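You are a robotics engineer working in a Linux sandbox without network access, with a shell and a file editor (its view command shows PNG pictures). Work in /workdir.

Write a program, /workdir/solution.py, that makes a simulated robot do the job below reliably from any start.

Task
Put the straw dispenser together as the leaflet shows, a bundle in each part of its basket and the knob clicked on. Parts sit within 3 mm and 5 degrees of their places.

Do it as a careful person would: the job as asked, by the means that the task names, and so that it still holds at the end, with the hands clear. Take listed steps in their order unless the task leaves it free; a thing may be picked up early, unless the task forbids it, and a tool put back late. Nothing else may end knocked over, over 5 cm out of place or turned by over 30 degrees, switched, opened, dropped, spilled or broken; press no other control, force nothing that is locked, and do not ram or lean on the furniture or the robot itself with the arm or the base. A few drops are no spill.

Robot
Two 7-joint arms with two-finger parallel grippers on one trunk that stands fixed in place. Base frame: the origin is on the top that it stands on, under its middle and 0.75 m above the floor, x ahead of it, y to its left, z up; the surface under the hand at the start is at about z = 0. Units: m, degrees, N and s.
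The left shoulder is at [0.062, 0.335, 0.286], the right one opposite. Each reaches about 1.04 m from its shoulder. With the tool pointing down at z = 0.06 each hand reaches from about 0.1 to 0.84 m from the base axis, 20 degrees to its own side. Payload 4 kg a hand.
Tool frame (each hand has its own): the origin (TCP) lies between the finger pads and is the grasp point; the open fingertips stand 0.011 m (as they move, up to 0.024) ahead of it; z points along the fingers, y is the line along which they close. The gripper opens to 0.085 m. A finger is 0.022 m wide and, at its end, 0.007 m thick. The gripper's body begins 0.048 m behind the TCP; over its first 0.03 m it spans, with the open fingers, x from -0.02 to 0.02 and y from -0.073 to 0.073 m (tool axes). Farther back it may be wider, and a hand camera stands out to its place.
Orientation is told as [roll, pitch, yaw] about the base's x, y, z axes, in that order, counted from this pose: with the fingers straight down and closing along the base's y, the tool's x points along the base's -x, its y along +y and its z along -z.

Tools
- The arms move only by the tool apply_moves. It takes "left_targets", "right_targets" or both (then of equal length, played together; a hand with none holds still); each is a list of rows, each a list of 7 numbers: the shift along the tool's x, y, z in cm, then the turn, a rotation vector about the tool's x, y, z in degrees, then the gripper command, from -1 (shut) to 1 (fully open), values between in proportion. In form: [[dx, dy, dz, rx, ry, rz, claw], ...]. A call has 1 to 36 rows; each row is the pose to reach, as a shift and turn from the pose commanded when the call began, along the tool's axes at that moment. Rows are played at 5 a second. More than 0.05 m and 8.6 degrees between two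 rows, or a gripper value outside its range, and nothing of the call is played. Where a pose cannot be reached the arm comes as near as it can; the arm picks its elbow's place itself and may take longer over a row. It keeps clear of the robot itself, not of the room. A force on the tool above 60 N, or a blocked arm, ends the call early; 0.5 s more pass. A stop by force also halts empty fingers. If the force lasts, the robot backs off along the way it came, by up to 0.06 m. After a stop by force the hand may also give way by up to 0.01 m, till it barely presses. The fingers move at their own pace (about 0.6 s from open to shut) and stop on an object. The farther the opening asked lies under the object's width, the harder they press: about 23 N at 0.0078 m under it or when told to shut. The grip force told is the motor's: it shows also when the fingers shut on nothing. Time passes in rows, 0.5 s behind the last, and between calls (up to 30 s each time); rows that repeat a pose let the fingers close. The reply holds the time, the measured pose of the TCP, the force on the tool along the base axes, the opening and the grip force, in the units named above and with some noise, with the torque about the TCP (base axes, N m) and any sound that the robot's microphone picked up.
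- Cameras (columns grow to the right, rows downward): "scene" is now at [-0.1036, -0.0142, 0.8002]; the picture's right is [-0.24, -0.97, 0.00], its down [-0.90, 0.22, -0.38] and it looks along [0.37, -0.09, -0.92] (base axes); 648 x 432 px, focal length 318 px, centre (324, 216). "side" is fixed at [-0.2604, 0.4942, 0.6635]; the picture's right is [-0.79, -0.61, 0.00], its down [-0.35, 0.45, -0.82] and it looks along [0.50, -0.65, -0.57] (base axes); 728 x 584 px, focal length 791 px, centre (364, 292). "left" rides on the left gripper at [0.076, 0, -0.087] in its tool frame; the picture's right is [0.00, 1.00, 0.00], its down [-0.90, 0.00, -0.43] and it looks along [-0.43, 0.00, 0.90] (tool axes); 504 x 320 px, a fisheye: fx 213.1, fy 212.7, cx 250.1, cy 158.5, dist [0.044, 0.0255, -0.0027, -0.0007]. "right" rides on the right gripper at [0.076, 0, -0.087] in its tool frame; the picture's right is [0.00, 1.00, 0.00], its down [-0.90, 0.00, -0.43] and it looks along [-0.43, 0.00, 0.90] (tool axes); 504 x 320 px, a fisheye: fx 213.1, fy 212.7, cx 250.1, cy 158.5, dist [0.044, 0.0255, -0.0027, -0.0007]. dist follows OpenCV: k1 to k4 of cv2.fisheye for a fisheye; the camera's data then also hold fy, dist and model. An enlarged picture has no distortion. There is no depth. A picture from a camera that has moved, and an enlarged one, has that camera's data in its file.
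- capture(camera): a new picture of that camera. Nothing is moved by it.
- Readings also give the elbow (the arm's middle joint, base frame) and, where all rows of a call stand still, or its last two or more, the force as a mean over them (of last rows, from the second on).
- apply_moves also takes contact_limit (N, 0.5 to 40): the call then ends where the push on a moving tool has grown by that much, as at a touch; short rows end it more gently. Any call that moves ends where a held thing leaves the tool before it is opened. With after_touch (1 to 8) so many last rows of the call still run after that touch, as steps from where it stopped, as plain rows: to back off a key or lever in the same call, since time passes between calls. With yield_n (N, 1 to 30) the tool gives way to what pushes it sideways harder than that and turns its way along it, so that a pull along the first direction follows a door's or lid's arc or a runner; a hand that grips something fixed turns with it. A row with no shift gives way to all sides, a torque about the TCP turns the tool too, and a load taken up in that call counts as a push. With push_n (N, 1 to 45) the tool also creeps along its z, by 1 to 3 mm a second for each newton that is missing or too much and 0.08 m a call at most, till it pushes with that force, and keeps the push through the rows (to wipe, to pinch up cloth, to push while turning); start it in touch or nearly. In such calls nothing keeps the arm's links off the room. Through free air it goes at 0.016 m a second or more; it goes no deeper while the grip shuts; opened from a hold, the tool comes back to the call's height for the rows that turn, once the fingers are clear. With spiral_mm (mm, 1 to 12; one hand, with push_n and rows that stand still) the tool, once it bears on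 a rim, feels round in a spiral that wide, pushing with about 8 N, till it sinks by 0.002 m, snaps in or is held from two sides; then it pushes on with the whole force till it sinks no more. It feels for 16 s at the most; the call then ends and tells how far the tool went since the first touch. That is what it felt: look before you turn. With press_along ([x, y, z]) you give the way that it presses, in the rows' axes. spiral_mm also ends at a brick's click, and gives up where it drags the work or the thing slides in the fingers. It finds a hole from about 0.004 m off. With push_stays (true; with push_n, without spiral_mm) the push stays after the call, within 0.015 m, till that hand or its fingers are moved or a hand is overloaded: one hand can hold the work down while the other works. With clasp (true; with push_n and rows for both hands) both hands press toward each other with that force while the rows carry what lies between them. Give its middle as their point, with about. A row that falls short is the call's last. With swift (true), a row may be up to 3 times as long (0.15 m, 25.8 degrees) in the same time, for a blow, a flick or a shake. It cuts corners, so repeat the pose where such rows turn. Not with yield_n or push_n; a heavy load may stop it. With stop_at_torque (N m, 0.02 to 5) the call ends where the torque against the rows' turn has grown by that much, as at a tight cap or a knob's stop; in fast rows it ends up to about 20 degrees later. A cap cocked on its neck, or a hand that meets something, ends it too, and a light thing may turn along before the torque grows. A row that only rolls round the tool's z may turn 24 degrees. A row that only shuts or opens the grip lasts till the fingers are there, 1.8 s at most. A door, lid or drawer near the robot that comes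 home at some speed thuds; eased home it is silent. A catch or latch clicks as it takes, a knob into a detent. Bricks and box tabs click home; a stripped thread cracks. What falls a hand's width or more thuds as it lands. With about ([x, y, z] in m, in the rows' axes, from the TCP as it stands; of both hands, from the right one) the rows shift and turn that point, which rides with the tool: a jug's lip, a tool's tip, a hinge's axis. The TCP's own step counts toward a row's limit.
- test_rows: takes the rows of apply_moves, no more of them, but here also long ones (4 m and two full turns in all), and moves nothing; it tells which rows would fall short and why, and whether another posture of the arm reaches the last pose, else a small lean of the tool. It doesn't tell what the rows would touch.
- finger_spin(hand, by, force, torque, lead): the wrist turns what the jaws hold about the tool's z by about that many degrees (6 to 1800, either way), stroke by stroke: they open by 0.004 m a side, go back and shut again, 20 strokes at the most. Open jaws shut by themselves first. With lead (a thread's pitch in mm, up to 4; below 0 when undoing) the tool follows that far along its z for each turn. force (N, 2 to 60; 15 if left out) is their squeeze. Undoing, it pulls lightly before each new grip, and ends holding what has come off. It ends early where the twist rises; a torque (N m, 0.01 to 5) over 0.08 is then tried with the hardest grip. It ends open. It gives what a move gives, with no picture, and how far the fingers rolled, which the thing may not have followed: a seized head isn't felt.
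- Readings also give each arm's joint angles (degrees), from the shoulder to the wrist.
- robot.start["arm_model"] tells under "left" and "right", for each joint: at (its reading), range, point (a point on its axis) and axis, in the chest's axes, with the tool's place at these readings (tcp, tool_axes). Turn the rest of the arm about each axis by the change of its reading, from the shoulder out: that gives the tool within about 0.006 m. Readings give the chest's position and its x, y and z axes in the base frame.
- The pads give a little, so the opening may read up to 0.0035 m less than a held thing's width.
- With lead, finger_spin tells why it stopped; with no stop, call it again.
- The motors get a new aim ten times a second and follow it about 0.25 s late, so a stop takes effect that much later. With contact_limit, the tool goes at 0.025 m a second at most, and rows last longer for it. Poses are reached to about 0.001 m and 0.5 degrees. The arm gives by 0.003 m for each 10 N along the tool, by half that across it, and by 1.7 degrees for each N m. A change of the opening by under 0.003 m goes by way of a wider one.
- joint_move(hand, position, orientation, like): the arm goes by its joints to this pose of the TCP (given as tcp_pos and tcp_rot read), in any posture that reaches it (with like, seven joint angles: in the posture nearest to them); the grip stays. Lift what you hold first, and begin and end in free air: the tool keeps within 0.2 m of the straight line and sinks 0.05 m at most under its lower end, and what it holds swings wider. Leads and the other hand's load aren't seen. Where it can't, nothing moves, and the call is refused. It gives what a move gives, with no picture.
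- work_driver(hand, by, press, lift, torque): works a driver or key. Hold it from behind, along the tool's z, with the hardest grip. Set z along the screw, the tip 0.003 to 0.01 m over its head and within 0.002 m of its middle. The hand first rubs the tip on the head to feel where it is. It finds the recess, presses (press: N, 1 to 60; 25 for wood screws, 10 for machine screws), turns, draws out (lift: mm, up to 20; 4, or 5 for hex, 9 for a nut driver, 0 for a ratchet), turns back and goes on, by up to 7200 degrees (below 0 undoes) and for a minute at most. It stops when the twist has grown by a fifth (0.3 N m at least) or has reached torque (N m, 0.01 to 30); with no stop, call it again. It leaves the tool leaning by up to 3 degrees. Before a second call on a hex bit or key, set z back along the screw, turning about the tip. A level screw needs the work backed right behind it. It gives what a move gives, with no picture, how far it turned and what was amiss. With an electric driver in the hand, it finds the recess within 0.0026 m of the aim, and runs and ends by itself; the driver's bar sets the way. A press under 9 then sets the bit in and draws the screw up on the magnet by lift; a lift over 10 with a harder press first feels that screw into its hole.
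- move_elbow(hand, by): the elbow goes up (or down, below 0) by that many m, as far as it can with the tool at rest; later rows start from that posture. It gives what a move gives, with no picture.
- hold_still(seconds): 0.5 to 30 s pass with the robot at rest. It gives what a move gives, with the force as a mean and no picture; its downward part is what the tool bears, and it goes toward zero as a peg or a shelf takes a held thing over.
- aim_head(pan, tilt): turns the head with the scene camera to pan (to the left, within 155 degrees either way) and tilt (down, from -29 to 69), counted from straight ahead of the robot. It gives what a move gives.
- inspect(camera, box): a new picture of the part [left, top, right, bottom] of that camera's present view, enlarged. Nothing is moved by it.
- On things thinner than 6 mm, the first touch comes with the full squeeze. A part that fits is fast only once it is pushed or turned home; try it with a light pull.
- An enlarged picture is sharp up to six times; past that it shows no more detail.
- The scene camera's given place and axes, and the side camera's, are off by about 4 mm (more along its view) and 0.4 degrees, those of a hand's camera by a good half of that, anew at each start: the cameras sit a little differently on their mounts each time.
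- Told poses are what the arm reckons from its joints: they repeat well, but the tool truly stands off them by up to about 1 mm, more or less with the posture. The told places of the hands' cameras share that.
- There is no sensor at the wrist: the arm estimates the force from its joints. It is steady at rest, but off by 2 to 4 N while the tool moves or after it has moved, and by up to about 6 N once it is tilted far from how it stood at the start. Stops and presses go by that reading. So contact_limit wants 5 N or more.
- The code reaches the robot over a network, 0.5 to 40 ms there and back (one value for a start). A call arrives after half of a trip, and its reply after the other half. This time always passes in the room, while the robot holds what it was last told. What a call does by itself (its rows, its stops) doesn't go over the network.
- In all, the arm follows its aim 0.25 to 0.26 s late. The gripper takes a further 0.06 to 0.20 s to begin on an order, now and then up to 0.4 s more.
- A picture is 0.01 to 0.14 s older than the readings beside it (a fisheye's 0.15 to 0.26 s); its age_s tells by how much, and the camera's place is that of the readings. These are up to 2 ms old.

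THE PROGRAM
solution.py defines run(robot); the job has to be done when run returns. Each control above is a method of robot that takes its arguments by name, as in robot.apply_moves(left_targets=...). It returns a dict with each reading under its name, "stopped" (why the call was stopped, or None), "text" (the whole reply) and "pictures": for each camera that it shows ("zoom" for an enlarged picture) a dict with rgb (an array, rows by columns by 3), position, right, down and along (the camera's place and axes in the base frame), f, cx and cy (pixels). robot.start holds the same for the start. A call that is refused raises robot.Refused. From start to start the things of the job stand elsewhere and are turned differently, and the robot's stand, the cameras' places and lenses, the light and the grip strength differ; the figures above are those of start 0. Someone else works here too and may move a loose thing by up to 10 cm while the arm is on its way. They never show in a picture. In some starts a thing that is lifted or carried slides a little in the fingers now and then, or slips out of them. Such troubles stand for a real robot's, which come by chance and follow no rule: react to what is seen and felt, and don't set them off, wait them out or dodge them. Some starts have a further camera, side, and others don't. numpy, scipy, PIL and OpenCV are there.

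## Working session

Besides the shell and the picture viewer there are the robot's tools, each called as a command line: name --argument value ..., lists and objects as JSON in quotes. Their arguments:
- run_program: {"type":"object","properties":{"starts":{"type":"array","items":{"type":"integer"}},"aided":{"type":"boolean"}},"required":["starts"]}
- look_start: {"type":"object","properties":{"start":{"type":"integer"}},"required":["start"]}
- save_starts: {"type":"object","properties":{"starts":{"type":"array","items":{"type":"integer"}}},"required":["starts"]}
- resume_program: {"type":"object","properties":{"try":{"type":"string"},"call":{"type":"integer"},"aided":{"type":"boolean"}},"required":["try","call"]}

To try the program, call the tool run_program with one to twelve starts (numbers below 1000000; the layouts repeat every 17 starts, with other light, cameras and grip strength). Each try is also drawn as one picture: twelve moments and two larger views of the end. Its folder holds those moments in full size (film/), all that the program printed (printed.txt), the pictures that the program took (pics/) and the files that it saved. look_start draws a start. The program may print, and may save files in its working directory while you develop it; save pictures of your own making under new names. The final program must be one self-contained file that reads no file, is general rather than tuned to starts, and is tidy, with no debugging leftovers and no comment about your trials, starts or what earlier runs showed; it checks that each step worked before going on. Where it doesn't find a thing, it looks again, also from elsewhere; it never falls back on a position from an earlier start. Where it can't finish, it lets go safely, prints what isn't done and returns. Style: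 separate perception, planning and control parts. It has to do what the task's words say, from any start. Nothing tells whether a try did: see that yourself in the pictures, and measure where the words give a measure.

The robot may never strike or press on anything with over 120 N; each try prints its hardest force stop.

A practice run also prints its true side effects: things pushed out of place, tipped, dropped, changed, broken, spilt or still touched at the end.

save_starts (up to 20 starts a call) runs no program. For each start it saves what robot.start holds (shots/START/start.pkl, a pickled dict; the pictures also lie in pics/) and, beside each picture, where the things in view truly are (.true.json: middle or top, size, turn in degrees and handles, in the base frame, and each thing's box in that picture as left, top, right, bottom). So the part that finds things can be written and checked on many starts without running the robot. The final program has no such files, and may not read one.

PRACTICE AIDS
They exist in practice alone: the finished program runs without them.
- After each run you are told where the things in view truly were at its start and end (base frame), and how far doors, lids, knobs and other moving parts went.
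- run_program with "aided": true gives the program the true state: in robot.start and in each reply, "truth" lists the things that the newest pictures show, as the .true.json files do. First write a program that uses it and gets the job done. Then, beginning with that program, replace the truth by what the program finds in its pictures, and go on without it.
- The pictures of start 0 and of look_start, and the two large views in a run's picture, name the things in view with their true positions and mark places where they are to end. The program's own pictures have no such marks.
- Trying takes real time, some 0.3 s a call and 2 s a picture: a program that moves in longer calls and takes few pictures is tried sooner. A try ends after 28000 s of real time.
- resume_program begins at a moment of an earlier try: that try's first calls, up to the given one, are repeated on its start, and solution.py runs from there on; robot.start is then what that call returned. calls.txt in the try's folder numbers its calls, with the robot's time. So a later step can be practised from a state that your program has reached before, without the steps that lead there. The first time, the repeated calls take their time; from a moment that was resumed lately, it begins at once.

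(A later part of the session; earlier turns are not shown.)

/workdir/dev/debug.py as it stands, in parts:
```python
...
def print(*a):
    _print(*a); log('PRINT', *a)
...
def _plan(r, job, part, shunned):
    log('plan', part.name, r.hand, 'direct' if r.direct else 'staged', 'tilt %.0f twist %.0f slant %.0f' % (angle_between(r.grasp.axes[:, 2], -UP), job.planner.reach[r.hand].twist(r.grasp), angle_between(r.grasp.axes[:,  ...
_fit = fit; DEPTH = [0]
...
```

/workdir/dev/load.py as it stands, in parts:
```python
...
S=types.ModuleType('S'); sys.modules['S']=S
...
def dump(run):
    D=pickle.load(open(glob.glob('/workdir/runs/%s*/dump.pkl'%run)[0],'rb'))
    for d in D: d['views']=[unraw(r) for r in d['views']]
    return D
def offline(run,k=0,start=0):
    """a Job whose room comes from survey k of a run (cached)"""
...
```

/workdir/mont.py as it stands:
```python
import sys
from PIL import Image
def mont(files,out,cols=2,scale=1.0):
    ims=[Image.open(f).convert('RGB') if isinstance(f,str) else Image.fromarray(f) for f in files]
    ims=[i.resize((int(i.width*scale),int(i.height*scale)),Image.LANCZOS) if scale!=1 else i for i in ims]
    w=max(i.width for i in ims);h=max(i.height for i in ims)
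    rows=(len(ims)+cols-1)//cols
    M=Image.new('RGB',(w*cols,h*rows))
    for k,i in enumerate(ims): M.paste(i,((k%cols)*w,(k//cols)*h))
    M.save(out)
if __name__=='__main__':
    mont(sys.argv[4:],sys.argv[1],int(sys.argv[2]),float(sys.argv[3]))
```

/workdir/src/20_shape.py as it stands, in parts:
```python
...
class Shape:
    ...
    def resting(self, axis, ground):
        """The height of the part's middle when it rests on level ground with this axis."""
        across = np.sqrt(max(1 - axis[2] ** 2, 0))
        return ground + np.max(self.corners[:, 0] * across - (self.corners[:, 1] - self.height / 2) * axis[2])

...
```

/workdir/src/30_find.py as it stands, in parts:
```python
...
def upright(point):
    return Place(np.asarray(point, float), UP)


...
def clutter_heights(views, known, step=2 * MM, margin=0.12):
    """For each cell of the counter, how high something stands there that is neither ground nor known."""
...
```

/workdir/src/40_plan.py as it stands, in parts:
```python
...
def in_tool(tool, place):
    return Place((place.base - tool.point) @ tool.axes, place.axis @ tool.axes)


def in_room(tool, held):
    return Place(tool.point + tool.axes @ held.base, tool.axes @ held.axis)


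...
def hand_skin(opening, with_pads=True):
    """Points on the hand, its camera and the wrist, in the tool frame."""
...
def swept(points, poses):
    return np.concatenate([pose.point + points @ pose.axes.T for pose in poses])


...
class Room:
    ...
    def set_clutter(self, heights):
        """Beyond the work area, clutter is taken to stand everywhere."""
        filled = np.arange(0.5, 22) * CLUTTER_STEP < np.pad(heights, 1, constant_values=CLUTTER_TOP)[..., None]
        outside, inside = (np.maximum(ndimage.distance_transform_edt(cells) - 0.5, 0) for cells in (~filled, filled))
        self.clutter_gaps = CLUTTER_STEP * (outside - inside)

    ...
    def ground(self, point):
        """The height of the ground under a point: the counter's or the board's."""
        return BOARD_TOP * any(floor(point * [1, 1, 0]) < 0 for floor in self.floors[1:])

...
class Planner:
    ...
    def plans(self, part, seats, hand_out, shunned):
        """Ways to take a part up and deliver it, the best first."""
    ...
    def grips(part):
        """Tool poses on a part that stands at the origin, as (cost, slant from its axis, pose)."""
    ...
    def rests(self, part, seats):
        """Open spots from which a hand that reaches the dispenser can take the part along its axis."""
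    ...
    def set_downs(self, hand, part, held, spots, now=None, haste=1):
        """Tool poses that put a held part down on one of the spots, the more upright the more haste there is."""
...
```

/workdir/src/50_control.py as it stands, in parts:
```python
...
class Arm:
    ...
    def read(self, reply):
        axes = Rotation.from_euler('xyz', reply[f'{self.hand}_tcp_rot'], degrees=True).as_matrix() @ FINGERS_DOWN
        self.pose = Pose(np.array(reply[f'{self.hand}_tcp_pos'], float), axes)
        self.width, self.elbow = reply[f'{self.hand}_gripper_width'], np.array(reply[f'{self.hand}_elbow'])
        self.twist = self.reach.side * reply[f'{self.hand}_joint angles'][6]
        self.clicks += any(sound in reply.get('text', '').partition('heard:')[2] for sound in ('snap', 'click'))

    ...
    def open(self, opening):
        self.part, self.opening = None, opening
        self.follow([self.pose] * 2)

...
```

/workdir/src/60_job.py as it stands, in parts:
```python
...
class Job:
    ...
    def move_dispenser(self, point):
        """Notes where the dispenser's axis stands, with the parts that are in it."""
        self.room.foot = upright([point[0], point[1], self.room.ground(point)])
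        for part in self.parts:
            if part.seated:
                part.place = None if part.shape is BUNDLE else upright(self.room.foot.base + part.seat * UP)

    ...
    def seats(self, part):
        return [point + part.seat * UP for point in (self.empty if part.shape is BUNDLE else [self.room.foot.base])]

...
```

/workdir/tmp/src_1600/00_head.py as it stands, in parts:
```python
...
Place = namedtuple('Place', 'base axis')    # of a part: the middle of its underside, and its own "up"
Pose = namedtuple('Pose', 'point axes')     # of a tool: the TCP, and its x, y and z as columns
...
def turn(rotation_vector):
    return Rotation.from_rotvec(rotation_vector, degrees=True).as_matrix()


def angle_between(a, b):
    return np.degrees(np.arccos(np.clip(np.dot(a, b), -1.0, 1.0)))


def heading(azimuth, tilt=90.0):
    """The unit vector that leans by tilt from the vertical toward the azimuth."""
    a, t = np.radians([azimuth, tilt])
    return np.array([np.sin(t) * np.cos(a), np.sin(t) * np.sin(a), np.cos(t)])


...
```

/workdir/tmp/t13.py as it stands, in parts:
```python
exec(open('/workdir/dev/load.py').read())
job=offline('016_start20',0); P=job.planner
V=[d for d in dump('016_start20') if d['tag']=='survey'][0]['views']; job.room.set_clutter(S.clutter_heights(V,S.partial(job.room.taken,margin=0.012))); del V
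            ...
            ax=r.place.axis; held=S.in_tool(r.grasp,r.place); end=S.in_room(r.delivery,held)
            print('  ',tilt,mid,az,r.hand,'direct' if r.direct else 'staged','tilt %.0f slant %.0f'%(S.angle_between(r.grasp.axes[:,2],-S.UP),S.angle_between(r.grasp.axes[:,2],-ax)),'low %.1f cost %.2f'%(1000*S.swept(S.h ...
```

```bash
cd /workdir && cat src/60_job.py
```

```text
# =====================================================================================================
# THE JOB
# =====================================================================================================

ATTEMPTS = 7
STATIONS = ({'left': (0.27, 0.17), 'right': (0.27, -0.08)}, {'left': (0.2, -0.12), 'right': (0.2, 0.14)},
            {'left': (0.36, 0.3), 'right': (0.36, -0.28)})
ABOVE = [np.zeros(3)]
ASIDE = [0.4 * heading(azimuth) for azimuth in range(0, 360, 45)]
AIMS = [np.zeros(3), *(0.8 * MM * heading(a) for a in (0, 180, 90, 270)), *(1.6 * MM * heading(a) for a in (45, 225, 135, 315))]
RECOGNISED = 0.3    # the least likeness at which a close view is believed


class Job:
    def __init__(self, robot):
        self.robot = robot
        self.parts = parts_in_order()
        self.room = Room(self.parts)
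        self.planner = Planner(self.room)
        self.cameras = Cameras(robot)
        self.arms = {hand: Arm(robot, hand) for hand in HANDS}
        self.surveys = 0
        self.surveyed = False   # whether the last survey can still be trusted
        self.fruitless = 0      # surveys in a row that did not lead to the part
        self.letdowns = []      # (shape, point) where a survey showed a part that then was not to be had
        self.empty = []         # the middles of the basket's empty compartments
        self.sighted_by = None  # the hand whose camera last found the dispenser's axis

    def run(self):
        for part in self.parts:
            if not self.complete(part):
                print('Not done: ' + ', '.join(other.name for other in self.parts if not other.seated))
                break
        else:
            print('The dispenser is together.')
        for arm in self.arms.values():
            self.withdraw(arm)

    def complete(self, part):
        """One step of the leaflet, taken up afresh after each mishap."""
        shunned, touched = [], False
        for _ in range(ATTEMPTS):
            try:
                if not self.surveyed or part.place is None:
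                    self.survey()
                if touched and self.check(self.hand_for(self.room.foot.base + JAR_TOP * UP), part):
                    return True
                self.fetch(part, shunned)
                touched = True
                self.insert(self.arm_out())
                if self.check(self.arm_out(), part):
                    return True
                print(f'The {part.name} is not in its place yet.')
            except Mishap as mishap:
                print(f'{part.name}: {mishap}.')
                self.surveyed = False
                for arm in self.arms.values():
                    self.withdraw(arm)
        return False

    # ---- Getting about

    def arm_out(self):
        return next((arm for arm in self.arms.values() if not arm.parked), None)

    def bring_out(self, hand):
        for arm in self.arms.values():
            if arm.hand != hand:
                self.park(arm)
        return self.arms[hand]

    def park(self, arm):
        """Takes an arm aside, clear of the other one and of the pictures."""
        if not arm.parked and not arm.park():
            self.travel(arm, arm.parking_pose())
            arm.park()
            arm.parked = True

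    def route(self, arm, goal):
        return self.planner.route(arm.hand, arm.pose, arm.twist, goal, arm.skin(), arm.part, CRUISE if arm.part is None else 0)

    def travel(self, arm, goal):
        route = self.route(arm, goal)
        if route is None:
            raise Mishap(f'there is no free way for the {arm.hand} hand')
        arm.cruise(route)

    def approach(self, arm, ways, before, what):
        """Takes the best of the (cost, pose) that the arm can get to, and goes to the pose before it."""
        for _, pose in islice(ways, 16):
            route = self.route(arm, before(pose))
            if route is not None and arm.can_follow(route, [pose]):
                arm.cruise(route)
                return pose
        raise Mishap(f'the {arm.hand} hand finds no way to {what}')

    def withdraw(self, arm):
        """Puts down what the hand holds and parks it. What fails on the way is passed over."""
        def lower_and_let_go():
            if arm.part is not None:
                arm.feel(shifted(arm.pose, -arm.pose.point[2] * UP), 6, 4 * MM)
                self.let_go(arm)

        def rise():
            if not arm.parked and arm.pose.point[2] < CRUISE:
                arm.open(max(arm.opening, min(arm.width + 0.015, 0.085)))
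                arm.move(backed_off(arm.pose))

        for step in (lambda: arm.part is None or self.set_down(arm), lower_and_let_go, rise, lambda: self.park(arm)):
            try:
                step()
            except Mishap as mishap:
                print(f'While withdrawing: {mishap}.')

    # ---- Looking

    def survey(self):
        """Looks the whole counter over with the head and both hands, and finds all that is not yet in place."""
        for arm in self.arms.values():
            self.park(arm)
        if self.surveys == 0:
            self.robot.aim_head(pan=0, tilt=66)
        self.robot.hold_still(seconds=0.5)
        views = [self.cameras.overview()]
        for hand, arm in self.arms.items():
            twists = np.array([100, 0, -100, -100, 80]) * (1 if arm.twist > 0 else -1)
            for twist, height in zip(twists, (0.33, 0.33, 0.33, 0.21, 0.21)[:3 if self.surveys else 5]):
                station = np.array([*STATIONS[self.fruitless % len(STATIONS)][hand], height])
                self.travel(self.bring_out(hand), arm.reach.pose(station, -UP, twist))
                views.append(self.cameras.wide(hand))
        if self.surveys == 0:
            self.cameras.mounts.update(calibrate(views))
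        self.surveys += 1
        self.take_stock(views)
        self.surveyed = True

    def take_stock(self, views):
        def trust(shape, points):
            letdowns = sum(np.linalg.norm(points - point, axis=-1) < 0.015 for other, point in self.letdowns if other is shape)
            return ~self.room.taken(points, with_block=shape is not BUNDLE) * 0.6 ** letdowns

        self.room.furnish(find_board(views), find_leaflet(views))
        self.room.foot = self.sighted_by = None
        for part in self.parts:
            part.place = None
        feet = search(FOOT, (), views, partial(trust, FOOT))
        if not feet:
            self.fruitless += 1
            raise Mishap('the foot is not to be seen')
        self.move_dispenser(FOOT.middle(feet[0]))
        for shape in (JAR, BASKET, BUNDLE, LID, KNOB):
            loose = [part for part in self.parts if part.shape is shape and not part.seated]
            if loose:
                for part, place in zip(loose, search(shape, loose[0].tilts, views, partial(trust, shape), len(loose))):
                    part.place = place
        self.room.set_clutter(clutter_heights(views, partial(self.room.taken, margin=0.012)))

    def move_dispenser(self, point):
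        """Notes where the dispenser's axis stands, with the parts that are in it."""
        self.room.foot = upright([point[0], point[1], self.room.ground(point)])
        for part in self.parts:
            if part.seated:
                part.place = None if part.shape is BUNDLE else upright(self.room.foot.base + part.seat * UP)

    def look(self, arm, shape, place, slopes, margin=0.012):
        """A close view of a place, from above or aside."""
        ways = self.planner.viewpoint(arm.hand, arm.pose, shape.middle(place), slopes, arm.skin(), arm.part)
        self.approach(arm, ways, lambda pose: pose, 'look at it')
        return self.cameras.close_up(arm, shape, place, margin)

    def hand_for(self, point):
        """The arm that best reaches down on a point and, less so, on the dispenser."""
        def cost(arm):
            strains = [arm.reach.strain(arm.reach.pose(np.array([p[0], p[1], z]), -UP, 0))
                       for p, z in ((point, point[2]), (point, 0.25), (self.room.foot.base, 0.15), (self.room.foot.base, 0.3))]
            return np.minimum(strains, [2, 4, 0.5, 0.5]).sum() + 0.1 * arm.parked
        return self.bring_out(min(self.arms.values(), key=cost).hand)

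    def examine(self, part):
        """Finds a loose part's exact place from close by."""
        shape = part.shape
        convincing = max((0.36 if shape in (JAR, BUNDLE) else 0.5) - 0.04 * self.fruitless, RECOGNISED)
        self.letdowns.append((shape, shape.middle(part.place)))
        self.fruitless += 1
        arm = self.hand_for(shape.middle(part.place))
        views = [self.look(arm, shape, part.place, slopes) for slopes in (ABOVE, ASIDE)]
        place, score = pin_down(shape, part.tilts, views, part.place)
        if score > convincing and 40 < angle_between(place.axis, UP) < 140 and shape in (JAR, KNOB):
            ends = unit(place.axis * [1, 1, 0])
            views += [self.look(arm, shape, place, [side * slope * ends for slope in (0.55, 0.4)]) for side in (1, -1)]
            place, score = pin_down(shape, part.tilts, views, place)
        if score < convincing:
            raise Mishap('it is not where it was seen')
        sunk = shape.resting(place.axis, self.room.ground(place.base)) - shape.middle(place)[2]
        part.place = Place(place.base + np.clip(sunk, -3 * MM, 3 * MM) * UP, place.axis)

    def landmark(self):
        """The topmost round edge of the dispenser as it now stands, as (shape, place)."""
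        seated = [part.shape for part in self.parts if part.seated]
        shape, height = (LID, LID_SEAT) if LID in seated else (JAR_RIM, JAR_TOP - JAR_RIM.height) if seated else (FOOT, 0.0)
        return shape, upright(self.room.foot.base + height * UP)

    def sight_dispenser(self, arm):
        """Finds the dispenser's axis from straight above, and returns the view."""
        for _ in range(3):
            shape, guess = self.landmark()
            view = self.look(arm, shape, guess, ABOVE)
            place, _ = fit(shape, [view], guess, 3 * MM * np.eye(3)[:2], blur=3 * MM, finest=MM, rounds=8)
            place, score = fit(shape, [view], place, 0.6 * MM * np.eye(3), blur=0.8 * MM, finest=shape.detail)
            if score > RECOGNISED and apart(place.base, guess.base) < 0.006:
                self.move_dispenser(place.base)
                self.cameras.lower(view, np.clip(place.base[2] - guess.base[2], -2.5 * MM, 2.5 * MM))
                self.sighted_by = arm.hand
                return view
            self.seek_dispenser(arm)
        raise Mishap('the dispenser is not to be seen from close by')

    def seek_dispenser(self, arm):
        """Looks round for a dispenser that has been moved."""
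        views = [self.cameras.wide(arm.hand)]
        self.look(arm, FOOT, self.room.foot, ASIDE)
        views += [self.cameras.wide(arm.hand), self.cameras.overview()]
        feet = search(FOOT, (), views, lambda points: np.linalg.norm(points - self.room.foot.base, axis=-1) < 0.16)
        if not feet:
            raise Mishap('the dispenser is not where it was')
        self.move_dispenser(FOOT.middle(feet[0]))

    def take_aim(self, arm, part):
        view = self.sight_dispenser(arm)
        if part.shape is BUNDLE:
            self.read_basket(view)

    def dispenser_is_there(self, arm):
        shape, guess = self.landmark()
        view = self.cameras.close_up(arm, shape, guess)
        across = axes_around(unit(guess.base - view.origin)).T[:2]
        place, score = fit(shape, [view], guess, MM * across, blur=1.5 * MM, rounds=8)
        return score > 0.15 and np.linalg.norm(place.base - guess.base) < 3 * MM

    def read_basket(self, view):
        """Notes the empty compartments from a view from above. Returns the places of bundles that stand too high."""
        foot, red = self.room.foot.base, np.float32(view.red())
        dividers, _ = divider_azimuth(view, foot + BASKET_RIM * UP)
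        self.empty, raised = [], []
        for azimuth in dividers + np.array([60, 180, 300]):
            middle = foot + BUNDLE_RING * heading(azimuth)
            wedge = [[foot + STRAW_TOP * UP + radius * MM * heading(azimuth + aside) for radius in range(9, 21)] for aside in range(-35, 36, 5)]
            top, score = find_straw_ends(view, middle + STRAW_TOP * UP)
            if view.sample(red, np.array(wedge)).mean() < 0.25:
                self.empty.append(middle)
            elif score > 0.4 and top[2] > foot[2] + STRAW_TOP + 0.015:
                self.empty.append(middle)
                raised.append(upright(top - BUNDLE.height * UP))
        return raised

    def see_held(self, arm):
        shape, guess = arm.part.shape, in_room(arm.pose, arm.held)
        place, score = find_held(shape, self.cameras.close_up(arm, shape, guess, 0.02), guess, arm.pose)
        if score > 0.2:
            arm.held = in_tool(arm.pose, place)

    # ---- Handling

    def seats(self, part):
        return [point + part.seat * UP for point in (self.empty if part.shape is BUNDLE else [self.room.foot.base])]

    def fetch(self, part, shunned):
        """Gets a part into a hand that can put it in, if need be by standing it up on the counter first."""
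        for _ in range(4):
            if part.place is None:
                self.fruitless += 1
                raise Mishap('it is not to be seen')
            self.examine(part)
            plan = self.choose(part, shunned)
            shunned.append(plan)
            part.place = plan.place
            if plan.direct and self.sighted_by != plan.hand:
                self.take_aim(self.arms[plan.hand], part)
            self.pick(self.arms[plan.hand], part, plan.grasp)
            self.letdowns, self.fruitless = [], 0
            if plan.direct:
                return
            self.set_down(self.arms[plan.hand])
        raise Mishap('it could not be stood up')

    def choose(self, part, shunned):
        """The best plan that the arm can follow both to the part and on from there."""
        for plan in islice(self.planner.plans(part, self.seats(part), self.arm_out().hand, shunned), 40):
            arm, before = self.bring_out(plan.hand), backed_off(plan.grasp)
            arm.opening = part.opening
            held = in_tool(plan.grasp, plan.place)
            over = self.planner.hover_pose(part, held, plan.delivery) if plan.direct else shifted(plan.delivery, 0.035 * UP)
            there = self.route(arm, before)
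            onward = self.planner.route(arm.hand, before, arm.reach.twist(before), over, laden_skin(part, held), part, 0)
            if there and onward and arm.can_follow(there, [plan.grasp], [before], onward, [plan.delivery]):
                return plan
        raise Mishap('no hand can take it where it is')

    def pick(self, arm, part, grasp):
        shape = part.shape
        before = backed_off(grasp)
        self.travel(arm, shifted(before, max(CRUISE - before.point[2], 0) * UP))
        if arm.feel(before, 9, 4 * MM):
            raise Mishap('the hand met something on the way down')
        arm.move(before)
        across = grasp.axes.T[:2]
        place, score = fit(shape, [self.cameras.close_up(arm, shape, part.place)], part.place, MM * across, blur=1.5 * MM, finest=shape.detail)
        shift = place.base - part.place.base
        if score < 0.8 * RECOGNISED or np.linalg.norm(shift) > 0.004:
            raise Mishap('it has been moved')
        part.place, grasp = place, shifted(grasp, shift * [1, 1, 0])
        arm.move(backed_off(grasp, 0.9 * APPROACH))
        if arm.feel(grasp, 9, 4 * MM):
            raise Mishap('the fingers met something on the way in')
        arm.move_exactly(grasp)
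        arm.grip(part)
        arm.move(backed_off(arm.pose), 0.012)

    def let_go(self, arm, opening=None):
        part = arm.part
        part.place = in_room(arm.pose, arm.held)
        arm.open(opening or part.opening)
        arm.move(backed_off(arm.pose), 0.012)

    def set_down(self, arm):
        part = arm.part
        spots = self.planner.rests(part, self.seats(part))
        ways = self.planner.set_downs(arm.hand, part, arm.held, spots, arm.pose)
        pose = self.approach(arm, ways, lambda pose: shifted(pose, 0.035 * UP), 'put it down')
        planned = in_room(pose, arm.held)
        self.see_held(arm)
        axes = swing(pose.axes @ arm.held.axis, planned.axis) @ pose.axes
        pose = Pose(part.shape.middle(planned) - axes @ part.shape.middle(arm.held), axes)
        arm.move(shifted(pose, 0.012 * UP), 0.01)
        arm.feel(shifted(pose, -2 * MM * UP), 5, 1.5 * MM)
        self.let_go(arm)

    def insert(self, arm):
        """Puts the held part into the dispenser. Where it meets a rim, the aim is shifted a little."""
        part = arm.part
        seat, pose = self.bring_over(arm)
        for aim in AIMS:
            self.see_held(arm)
            pose = self.planner.release_pose(part, arm.held, seat + aim, swing(pose.axes @ arm.held.axis, UP) @ pose.axes)
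            arm.move_exactly(self.planner.hover_pose(part, arm.held, pose, 5 * MM))
            if self.push_home(arm, part, pose):
                self.let_go(arm, 0.028 if part.shape is BUNDLE else None)
                return
            arm.move(self.planner.hover_pose(part, arm.held, pose), 0.01)
            if not self.dispenser_is_there(arm):
                self.take_aim(arm, part)
                seat, pose = self.bring_over(arm)
        raise Mishap('it does not go in')

    def bring_over(self, arm):
        """Carries the held part to just above the dispenser. Returns its seat and the tool's pose there."""
        part = arm.part
        for attempt in range(3):
            self.see_held(arm)
            ways = self.planner.insertions(arm.hand, part, arm.held, self.seats(part), arm.pose)
            pose = self.approach(arm, ways, partial(self.planner.hover_pose, part, arm.held), 'put it in')
            if self.dispenser_is_there(arm) or attempt == 2:
                return min(self.seats(part), key=partial(apart, in_room(pose, arm.held).base)), pose
            self.take_aim(arm, part)

    @staticmethod
    def push_home(arm, part, pose):
        """Lowers the part to its seat by touch. Returns whether it got there and, for the knob, clicked."""
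        def short_by():
            return arm.pose.point[2] - pose.point[2]

        if part.shape is BUNDLE:
            return not arm.feel(pose, 6, 2.5 * MM) or short_by() < 3 * MM
        clicks, beyond = arm.clicks, shifted(pose, -8 * MM * UP)
        touched = arm.feel(beyond, 6)
        if part.shape is not KNOB:
            return touched and -6 * MM < short_by() < 3 * MM
        if touched and arm.clicks == clicks and short_by() < 6 * MM:
            arm.feel(beyond, 16, MM)
        return arm.clicks > clicks

    def check(self, arm, part):
        """Looks whether a part sits in its place. One that is found there askew can be taken up again."""
        shape, seat = part.shape, upright(self.room.foot.base + part.seat * UP)
        if shape is BUNDLE:
            raised = self.read_basket(self.sight_dispenser(arm))
            part.seated = 3 - len(self.empty) > sum(other.seated for other in self.parts if other.shape is BUNDLE)
            if raised:
                part.place = raised[0]
        else:
            views = [self.look(arm, shape, seat, slopes) for slopes in (ASIDE, ABOVE)]
            place, score = pin_down(shape, (), views, seat)
            part.seated = score > 0.25 and np.linalg.norm(place.base - seat.base) < 4 * MM and angle_between(place.axis, UP) < 4
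            if score > RECOGNISED and not part.seated:
                part.place = place
            if part.seated and shape is not KNOB:
                self.take_aim(arm, self.parts[self.parts.index(part) + 1])
        self.move_dispenser(self.room.foot.base)
        return part.seated


def run(robot):
    Job(robot).run()
```

```bash
cd /workdir && time python3 tmp/t13.py; nproc; free -g
```

```text
jar 301 grips
   90 [0.22, -0.08] 0 left staged tilt 45 slant 45 low 10.3 cost 0.00 | tilt 45 camz 0.7 lean 0 [ 240. -210.    0.] 4.6s
   90 [0.22, -0.08] 180 left staged tilt 33 slant 60 low 6.1 cost 0.00 | tilt 60 camz -0.9 lean 0 [ 240. -210.    0.] 5.1s
   90 [0.44, -0.1] 260 left staged tilt 33 slant 60 low 12.0 cost 1.18 | tilt 60 camz 0.9 lean 0 [ 240. -210.    0.] 9.6s
basket 216 grips
   90 [0.22, -0.08] 0 left staged tilt 45 slant 45 low 6.8 cost 0.28 | tilt 35 camz 0.6 lean 10 [ 247. -199.    4.] 9.0s
   90 [0.22, -0.08] 180 left staged tilt 15 slant 75 low 8.1 cost 0.00 | tilt 65 camz -0.9 lean 10 [ 227. -150.    4.] 4.3s
   90 [0.44, -0.1] 260 left staged tilt 15 slant 75 low 16.8 cost 0.39 | tilt 65 camz -0.9 lean 10 [ 247. -139.    4.] 8.7s
   100 [0.22, -0.08] 0 left staged tilt 29 slant 75 low 7.6 cost 0.00 | tilt 65 camz -0.9 lean 10 [ 247. -139.    4.] 7.7s
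   100 [0.22, -0.08] 180 left staged tilt 25 slant 75 low 6.3 cost 0.00 | tilt 65 camz -0.9 lean 10 [ 247. -139.    4.] 3.7s
   100 [0.44, -0.1] 260 left staged tilt 10 slant 90 low 7.9 cost 0.59 | tilt 5 camz -0.1 lean 95 [ 316. -210.   28.] 5.8s
bundle 3 303 grips
   90 [0.22, -0.08] 0 left direct tilt 15 slant 75 low 3.1 cost 0.14 | tilt 75 camz -1.0 lean 0 [ 348. -184.   44.] 5.2s
   90 [0.22, -0.08] 180 left direct tilt 15 slant 75 low 3.1 cost 0.14 | tilt 75 camz -1.0 lean 0 [ 348. -184.   44.] 5.0s
   90 [0.44, -0.1] 260 left staged tilt 0 slant 90 low 2.9 cost 1.06 | tilt 0 camz 0.0 lean 90 [314. -65.   8.] 14.5s
lid 87 grips
   168 [0.22, -0.08] 0 right staged tilt 48 slant 120 low 1.6 cost 0.46 | tilt 60 camz 0.9 lean 60 [188. 295.  21.] 2.4s
   168 [0.22, -0.08] 180 right staged tilt 48 slant 120 low 3.5 cost 1.23 | tilt 60 camz 0.9 lean 60 [188. 295.  21.] 2.7s
   168 [0.44, -0.1] 260 left staged tilt 11 slant 165 low 4.7 cost 0.60 | tilt 5 camz 0.1 lean 170 [ 240. -212.   22.] 1.9s
   180 [0.22, -0.08] 180 left staged tilt 15 slant 165 low 4.0 cost 0.04 | tilt 5 camz -0.1 lean 170 [ 242. -210.   22.] 2.3s
   180 [0.44, -0.1] 260 left staged tilt 15 slant 165 low 6.9 cost 0.28 | tilt 5 camz 0.1 lean 170 [ 240. -212.   22.] 2.3s
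knob 97 grips
   90 [0.22, -0.08] 0 left direct tilt 0 slant 90 low 3.0 cost 0.16 | tilt 90 camz -1.0 lean 0 [ 361. -186.  152.] 0.2s
   90 [0.22, -0.08] 180 left direct tilt 0 slant 90 low 3.0 cost 0.16 | tilt 90 camz -1.0 lean 0 [ 361. -186.  152.] 0.1s
   90 [0.44, -0.1] 260 left direct tilt 15 slant 75 low 7.2 cost 0.95 | tilt 75 camz -1.0 lean 0 [ 361. -186.  152.] 1.6s
   120 [0.22, -0.08] 0 left staged tilt 15 slant 105 low 5.6 cost 0.00 | tilt 15 camz 0.3 lean 90 [320. -66.  12.] 4.5s
   120 [0.22, -0.08] 180 left staged tilt 0 slant 120 low 11.3 cost 0.00 | tilt 30 camz -0.5 lean 90 [320. -66.  12.] 4.5s
   120 [0.44, -0.1] 260 right staged tilt 19 slant 135 low 7.4 cost 0.53 | tilt 45 camz -0.7 lean 90 [280. -84.  12.] 2.5s
   180 [0.22, -0.08] 180 left staged tilt 15 slant 165 low 6.9 cost 0.00 | tilt 5 camz -0.1 lean 170 [ 242. -210.   23.] 2.7s
   180 [0.44, -0.1] 260 left staged tilt 15 slant 165 low 6.9 cost 0.18 | tilt 5 camz 0.1 lean 170 [ 240. -212.   23.] 3.1s
2
               total        used        free      shared  buff/cache   available
Mem:               3           0           3           0           0           3
Swap:              0           0           0
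real	1m56.038s
user	1m55.951s
sys	0m0.212s
```

```bash
cd /workdir && cat > tmp/t14.py <<'E'
exec(open('/workdir/dev/load.py').read())
job=offline('016_start20',0); P=job.planner
V=[d for d in dump('016_start20') if d['tag']=='survey'][0]['views']; job.room.set_clutter(S.clutter_heights(V,S.partial(job.room.taken,margin=0.012))); del V
orig=[p.place for p in job.parts]
for idx in (5,6):
    part=job.parts[idx]
    for p,o in zip(job.parts,orig): p.seated=job.parts.index(p)<idx; p.place=o
    job.move_dispenser(job.room.foot.base)
    spots=P.rests(part,job.seats(part))
    for cost,slant,g in P.grips(part):
        if slant<105: continue
        held=S.in_tool(g,S.upright([0,0,0]))
        # grasp on the upside-down part
        R=S.turn([180,0,0]); gp=S.Pose(R@g.point+part.shape.height*S.UP,R@g.axes)
        low=[S.swept(S.hand_skin(o),[gp])[:,2].min()*1000 for o in (part.width,part.opening)]
        c,pose=next(P.set_downs('left',part,held,spots),(np.inf,None))
        print(part.name,slant,'camz %.1f'%gp.axes[2,0],'cost %.2f'%cost,'low',np.round(low,1),'setdown %.2f'%c, None if pose is None else 'lean %.0f'%S.angle_between(S.in_room(pose,held).axis,S.UP))
E
time python3 tmp/t14.py
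```

```text
lid 105 camz -1.0 cost 0.91 low [-56.8 -56.8] setdown 1.67 lean 60
lid 105 camz -1.0 cost 0.57 low [-57.6 -57.6] setdown 1.67 lean 60
lid 105 camz -1.0 cost 0.43 low [-58.6 -58.6] setdown 1.68 lean 60
lid 105 camz -1.0 cost 0.38 low [-59.9 -59.9] setdown 1.68 lean 60
lid 105 camz 1.0 cost 0.91 low [-18.3 -18.3] setdown 1.11 lean 60
lid 105 camz 1.0 cost 0.57 low [-19.1 -19.1] setdown 1.11 lean 60
lid 105 camz 1.0 cost 0.43 low [-20.2 -20.2] setdown 1.11 lean 60
lid 105 camz 1.0 cost 0.38 low [-21.4 -21.4] setdown 1.11 lean 60
lid 120 camz -0.9 cost 0.75 low [-23.6 -23.6] setdown 5.02 lean 72
lid 120 camz -0.9 cost 0.52 low [-25.1 -25.1] setdown 5.03 lean 72
lid 120 camz -0.9 cost 0.43 low [-27.1 -27.1] setdown 5.03 lean 72
lid 120 camz -0.9 cost 0.38 low [-29.6 -29.6] setdown 5.03 lean 72
lid 120 camz 0.9 cost 0.75 low [1.2 3.6] setdown 1.48 lean 72
lid 120 camz 0.9 cost 0.52 low [-0.3  2.1] setdown 1.48 lean 72
lid 120 camz 0.9 cost 0.43 low [-2.3  0.1] setdown 1.48 lean 72
lid 120 camz 0.9 cost 0.38 low [-4.8 -2.4] setdown 1.48 lean 72
lid 135 camz -0.7 cost 0.67 low [2.5 5.9] setdown inf None
lid 135 camz -0.7 cost 0.49 low [0.4 3.8] setdown inf None
lid 135 camz -0.7 cost 0.42 low [-2.4  1. ] setdown inf None
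lid 135 camz -0.7 cost 0.38 low [-6.  -2.6] setdown inf None
lid 135 camz 0.7 cost 0.67 low [2.5 5.9] setdown inf None
lid 135 camz 0.7 cost 0.49 low [0.4 3.8] setdown inf None
lid 135 camz 0.7 cost 0.42 low [-2.4  1. ] setdown inf None
lid 135 camz 0.7 cost 0.38 low [-6.  -2.6] setdown inf None
lid 150 camz -0.5 cost 0.62 low [4.5 8.7] setdown inf None
lid 150 camz -0.5 cost 0.48 low [1.9 6.1] setdown inf None
lid 150 camz -0.5 cost 0.42 low [-1.6  2.6] setdown inf None
lid 150 camz -0.5 cost 0.38 low [-5.9 -1.7] setdown inf None
lid 150 camz 0.5 cost 0.62 low [4.5 8.7] setdown inf None
lid 150 camz 0.5 cost 0.48 low [1.9 6.1] setdown inf None
lid 150 camz 0.5 cost 0.42 low [-1.6  2.6] setdown inf None
lid 150 camz 0.5 cost 0.38 low [-5.9 -1.7] setdown inf None
lid 165 camz -0.3 cost 0.59 low [ 6.9 11.6] setdown 5.36 lean 170
lid 165 camz -0.3 cost 0.47 low [4.  8.7] setdown 5.36 lean 170
lid 165 camz -0.3 cost 0.41 low [0.2 4.8] setdown 5.60 lean 170
lid 165 camz -0.3 cost 0.38 low [-4.7  0. ] setdown inf None
lid 165 camz 0.3 cost 0.59 low [ 6.9 11.6] setdown 5.36 lean 170
lid 165 camz 0.3 cost 0.47 low [4.  8.7] setdown 5.36 lean 170
lid 165 camz 0.3 cost 0.41 low [0.2 4.8] setdown 5.60 lean 170
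lid 165 camz 0.3 cost 0.38 low [-4.7  0. ] setdown inf None
knob 105 camz -1.0 cost 0.78 low [-55.7 -55.7] setdown 2.14 lean 90
knob 105 camz -1.0 cost 0.56 low [-56.5 -56.5] setdown 2.16 lean 90
knob 105 camz -1.0 cost 0.43 low [-57.5 -57.5] setdown inf None
knob 105 camz -1.0 cost 0.38 low [-58.8 -58.8] setdown inf None
knob 105 camz 1.0 cost 0.78 low [-17.2 -17.2] setdown 1.97 lean 90
knob 105 camz 1.0 cost 0.56 low [-18. -18.] setdown 1.99 lean 90
knob 105 camz 1.0 cost 0.43 low [-19.1 -19.1] setdown inf None
knob 105 camz 1.0 cost 0.38 low [-20.3 -20.3] setdown inf None
knob 120 camz -0.9 cost 0.63 low [-21.5 -21.5] setdown 2.46 lean 90
knob 120 camz -0.9 cost 0.52 low [-23. -23.] setdown 2.79 lean 90
knob 120 camz -0.9 cost 0.43 low [-25. -25.] setdown inf None
knob 120 camz -0.9 cost 0.38 low [-27.5 -27.5] setdown inf None
knob 120 camz 0.9 cost 0.63 low [1.2 2.1] setdown 2.01 lean 90
knob 120 camz 0.9 cost 0.52 low [-0.3  0.6] setdown 2.33 lean 90
knob 120 camz 0.9 cost 0.43 low [-2.3 -1.4] setdown inf None
knob 120 camz 0.9 cost 0.38 low [-4.8 -3.9] setdown inf None
knob 135 camz -0.7 cost 0.77 low [4.6 5.9] setdown 5.54 lean 90
knob 135 camz -0.7 cost 0.56 low [2.5 3.8] setdown 5.73 lean 90
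knob 135 camz -0.7 cost 0.49 low [0.4 1.6] setdown inf None
knob 135 camz -0.7 cost 0.42 low [-2.4 -1.2] setdown inf None
knob 135 camz -0.7 cost 0.38 low [-6.  -4.7] setdown inf None
knob 135 camz 0.7 cost 0.77 low [4.6 5.9] setdown 2.02 lean 90
knob 135 camz 0.7 cost 0.56 low [2.5 3.8] setdown 2.21 lean 90
knob 135 camz 0.7 cost 0.49 low [0.4 1.6] setdown inf None
knob 135 camz 0.7 cost 0.42 low [-2.4 -1.2] setdown inf None
knob 135 camz 0.7 cost 0.38 low [-6.  -4.7] setdown inf None
knob 150 camz -0.5 cost 0.66 low [7.1 8.6] setdown inf None
knob 150 camz -0.5 cost 0.52 low [4.5 6. ] setdown inf None
knob 150 camz -0.5 cost 0.47 low [1.9 3.4] setdown inf None
knob 150 camz -0.5 cost 0.42 low [-1.6 -0.1] setdown inf None
knob 150 camz -0.5 cost 0.38 low [-5.9 -4.4] setdown inf None
knob 150 camz 0.5 cost 0.66 low [7.1 8.6] setdown inf None
knob 150 camz 0.5 cost 0.52 low [4.5 6. ] setdown inf None
knob 150 camz 0.5 cost 0.47 low [1.9 3.4] setdown inf None
knob 150 camz 0.5 cost 0.42 low [-1.6 -0.1] setdown inf None
knob 150 camz 0.5 cost 0.38 low [-5.9 -4.4] setdown inf None
knob 165 camz -0.3 cost 0.62 low [ 9.8 11.5] setdown 5.36 lean 170
knob 165 camz -0.3 cost 0.48 low [6.9 8.6] setdown 5.36 lean 170
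knob 165 camz -0.3 cost 0.45 low [4.  5.7] setdown 5.36 lean 170
knob 165 camz -0.3 cost 0.41 low [0.2 1.9] setdown 5.62 lean 170
knob 165 camz -0.3 cost 0.38 low [-4.7 -3. ] setdown inf None
knob 165 camz 0.3 cost 0.62 low [ 9.8 11.5] setdown 5.35 lean 170
knob 165 camz 0.3 cost 0.48 low [6.9 8.6] setdown 5.35 lean 170
knob 165 camz 0.3 cost 0.45 low [4.  5.7] setdown 5.36 lean 170
knob 165 camz 0.3 cost 0.41 low [0.2 1.9] setdown 5.62 lean 170
knob 165 camz 0.3 cost 0.38 low [-4.7 -3. ] setdown inf None
real	0m5.408s
user	0m5.506s
sys	0m0.132s
```

```bash
cd /workdir && cat > tmp/t15.py <<'E'
exec(open('/workdir/dev/load.py').read())
job=offline('016_start20',0); P=job.planner
V=[d for d in dump('016_start20') if d['tag']=='survey'][0]['views']; job.room.set_clutter(S.clutter_heights(V,S.partial(job.room.taken,margin=0.012))); del V
orig=[p.place for p in job.parts]
idx=6
part=job.parts[idx]
for p,o in zip(job.parts,orig): p.seated=job.parts.index(p)<idx; p.place=o
job.move_dispenser(job.room.foot.base)
ax=S.heading(180,180); m=np.array([0.22,-0.08,0.]); m[2]=part.shape.resting(ax,job.room.ground(m)); part.place=S.Place(m-0.5*part.shape.height*ax,ax)
print(m,part.place)
cf=S.cheapest_first
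def spy(options,*fc):
    if len(fc)==3 and isinstance(options[0][1],S.Plan):
        G=list(P.grips(part)); seen={}
        for c,pl in options:
            if G[pl.grip][1]==135:
                a=fc[0](pl); b=fc[1](pl) if np.isfinite(a) else np.nan
                seen.setdefault((pl.hand,pl.grip),[]).append((round(c,2),round(a,2),round(b,2),fc[2](pl)))
        for k,v in seen.items(): print(k,sorted(v,key=lambda e:np.nan_to_num(sum(e),nan=1e9))[:2])
    return cf(options,*fc)
S.cheapest_first=spy
r=next(P.plans(part,job.seats(part),'left',[]),None)
E
time python3 tmp/t15.py
```

```text
[ 0.22 -0.08  0.01] Place(base=array([ 0.22, -0.08,  0.02]), axis=array([-0.,  0., -1.]))Traceback (most recent call last):
  File "/workdir/tmp/t15.py", line 22, in <module>
    r=next(P.plans(part,job.seats(part),'left',[]),None)
  File "S", line 1027, in plans
  File "/workdir/tmp/t15.py", line 18, in spy
    seen.setdefault((pl.hand,pl.grip),[]).append((round(c,2),round(a,2),round(b,2),fc[2](pl)))
                                                                                   ~~~~~^^^^
  File "S", line 1029, in <lambda>
  File "S", line 1024, in delivery
  File "S", line 1124, in set_downs
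  File "/workdir/tmp/t15.py", line 13, in spy
    if len(fc)==3 and isinstance(options[0][1],S.Plan):
                                 ~~~~~~~^^^
IndexError: list index out of range

real	0m2.397s
user	0m2.505s
sys	0m0.116s
```

```bash
cd /workdir && sed -i 's/if len(fc)==3 and isinstance/if options and len(fc)==3 and isinstance/' tmp/t15.py; time python3 tmp/t15.py
```

```text
[ 0.22 -0.08  0.01] Place(base=array([ 0.22, -0.08,  0.02]), axis=array([-0.,  0., -1.]))
('left', 67) [(np.float64(1.62), 0.0, 0.01, np.float64(5.537070892323427)), (np.float64(1.62), 0.0, 0.01, np.float64(5.537070892323427))]
('right', 67) [(np.float64(1.72), 0.0, 0.01, np.float64(5.436903342403148)), (np.float64(1.72), 0.0, 0.01, np.float64(5.436903342403148))]
('left', 68) [(np.float64(1.41), 0.0, 0.25, np.float64(5.732133205697561)), (np.float64(1.41), 0.0, 0.25, np.float64(5.732133205697561))]
('right', 68) [(np.float64(1.51), 0.0, 0.25, np.float64(5.630291745839388)), (np.float64(1.51), 0.0, 0.25, np.float64(5.630291745839388))]
('left', 69) [(np.float64(1.34), inf, nan, inf), (np.float64(1.34), inf, nan, inf)]
('right', 69) [(np.float64(1.44), inf, nan, inf), (np.float64(1.44), inf, nan, inf)]
('left', 70) [(np.float64(1.27), np.float64(inf), nan, inf), (np.float64(1.27), inf, nan, inf)]
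('right', 70) [(np.float64(1.37), inf, nan, inf), (np.float64(1.37), inf, nan, inf)]
('left', 71) [(np.float64(1.23), np.float64(inf), nan, inf), (np.float64(1.23), inf, nan, inf)]
('right', 71) [(np.float64(1.33), inf, nan, inf), (np.float64(1.33), inf, nan, inf)]
('left', 72) [(np.float64(1.62), inf, nan, np.float64(2.016435170169429)), (np.float64(1.62), inf, nan, np.float64(2.016435170169429))]
('right', 72) [(np.float64(1.72), inf, nan, np.float64(2.016435170169429)), (np.float64(1.72), inf, nan, np.float64(2.016435170169429))]
('left', 73) [(np.float64(1.41), inf, nan, np.float64(2.2084957777760286)), (np.float64(1.41), inf, nan, np.float64(2.2084957777760286))]
('right', 73) [(np.float64(1.51), inf, nan, np.float64(2.2084957777760286)), (np.float64(1.51), inf, nan, np.float64(2.2084957777760286))]
('left', 74) [(np.float64(1.34), inf, nan, inf), (np.float64(1.34), inf, nan, inf)]
('right', 74) [(np.float64(1.44), inf, nan, inf), (np.float64(1.44), inf, nan, inf)]
('left', 75) [(np.float64(1.27), inf, nan, inf), (np.float64(1.27), inf, nan, inf)]
('right', 75) [(np.float64(1.37), inf, nan, inf), (np.float64(1.37), inf, nan, inf)]
('left', 76) [(np.float64(1.23), inf, nan, inf), (np.float64(1.23), inf, nan, inf)]
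('right', 76) [(np.float64(1.33), inf, nan, inf), (np.float64(1.33), inf, nan, inf)]
real	0m5.553s
user	0m5.654s
sys	0m0.128s
```

```bash
cd /workdir; python3 -c "
import pickle
s=pickle.load(open('shots/0/start.pkl','rb'))
for h in ('left','right'):
    m=s['arm_model'][h]
    print(h,[ (j['at'],j['range']) for j in m['joints']] if 'joints' in m else m)
print(s['text'])
"
```

```text
left {'at': [27.7, 12.84, -14.65, 86.84, 3.24, 80.7, 137.56], 'range': [[-175.0, 175.0], [-126.0, 126.0], [-175.0, 175.0], [2.0, 145.0], [-175.0, 175.0], [-117.0, 117.0], [-175.0, 175.0]], 'point': [[0.06, 0.33, -0.1283], [0.0625, 0.3348, 0.0], [0.1068, 0.3187, 0.2052], [0.144, 0.2922, 0.4106], [0.2913, 0.1484, 0.3775], [0.3682, 0.0776, 0.3604], [0.3682, 0.0774, 0.193]], 'axis': [[0.0, 0.0, -1.0], [0.4648, 0.8854, 0.0], [0.1967, -0.1033, 0.975], [0.6681, 0.7419, -0.0562], [0.7273, -0.6672, -0.1609], [0.6759, 0.737, -0.0005], [0.0003, -0.0009, -1.0]], 'slides': [False, False, False, False, False, False, False], 'tcp': [0.3682, 0.0772, 0.0509], 'tool_axes': [[-1.0, 0.0014, -0.0003], [0.0014, 1.0, -0.0009], [0.0003, -0.0009, -1.0]]}
right {'at': [-26.59, 31.25, -63.61, 84.95, 28.1, 81.05, 142.0], 'range': [[-175.0, 175.0], [-126.0, 126.0], [-175.0, 175.0], [2.0, 145.0], [-175.0, 175.0], [-117.0, 117.0], [-175.0, 175.0]], 'point': [[0.06, -0.33, -0.1283], [0.0576, -0.3348, 0.0], [0.1523, -0.3894, 0.1799], [0.2468, -0.4335, 0.3627], [0.4061, -0.302, 0.3335], [0.4884, -0.2375, 0.3171], [0.4885, -0.2373, 0.1497]], 'axis': [[0.0, 0.0, 1.0], [0.4475, 0.8943, 0.0], [-0.4639, 0.2322, -0.8549], [-0.4859, 0.7403, 0.4647], [-0.7787, -0.6081, 0.1545], [-0.6155, 0.7881, -0.0007], [-0.0013, -0.0002, 1.0]], 'slides': [False, False, False, False, False, False, False], 'tcp': [0.4887, -0.2373, 0.0076], 'tool_axes':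 [[-1.0, 0.0002, -0.0013], [0.0002, 1.0, 0.0002], [0.0013, 0.0002, -1.0]]}
time: 0.0
left_tcp_pos: [0.3681, 0.077, 0.3366]
left_tcp_rot: [-0.1, 0.0, -0.1]
left_contact_force: [0.0, 0.0, 0.0]
left_torque: [0.0, 0.0, 0.0]
left_gripper_width: 0.0852
left_grip_force: 0.1
left_joint angles: [27.7, 12.8, -14.7, 86.8, 3.2, 80.7, 137.6]
left_elbow: [0.144, 0.292, 0.696]
right_tcp_pos: [0.4885, -0.2374, 0.2934]
right_tcp_rot: [0.0, -0.1, 0.0]
right_contact_force: [0.0, 0.0, 0.0]
right_torque: [0.0, 0.0, 0.0]
right_gripper_width: 0.0852
right_grip_force: 0.1
right_joint angles: [-26.6, 31.2, -63.6, 84.9, 28.1, 81.0, 142.0]
right_elbow: [0.247, -0.4341, 0.6489]
chest position: [0.0001, 0.0, 0.2859]
chest axes: [[1.0, -0.0002, 0.0], [0.0002, 1.0, 0.0], [0.0, 0.0, 1.0]]
head pan, tilt: [-14.1, 67.4]
```

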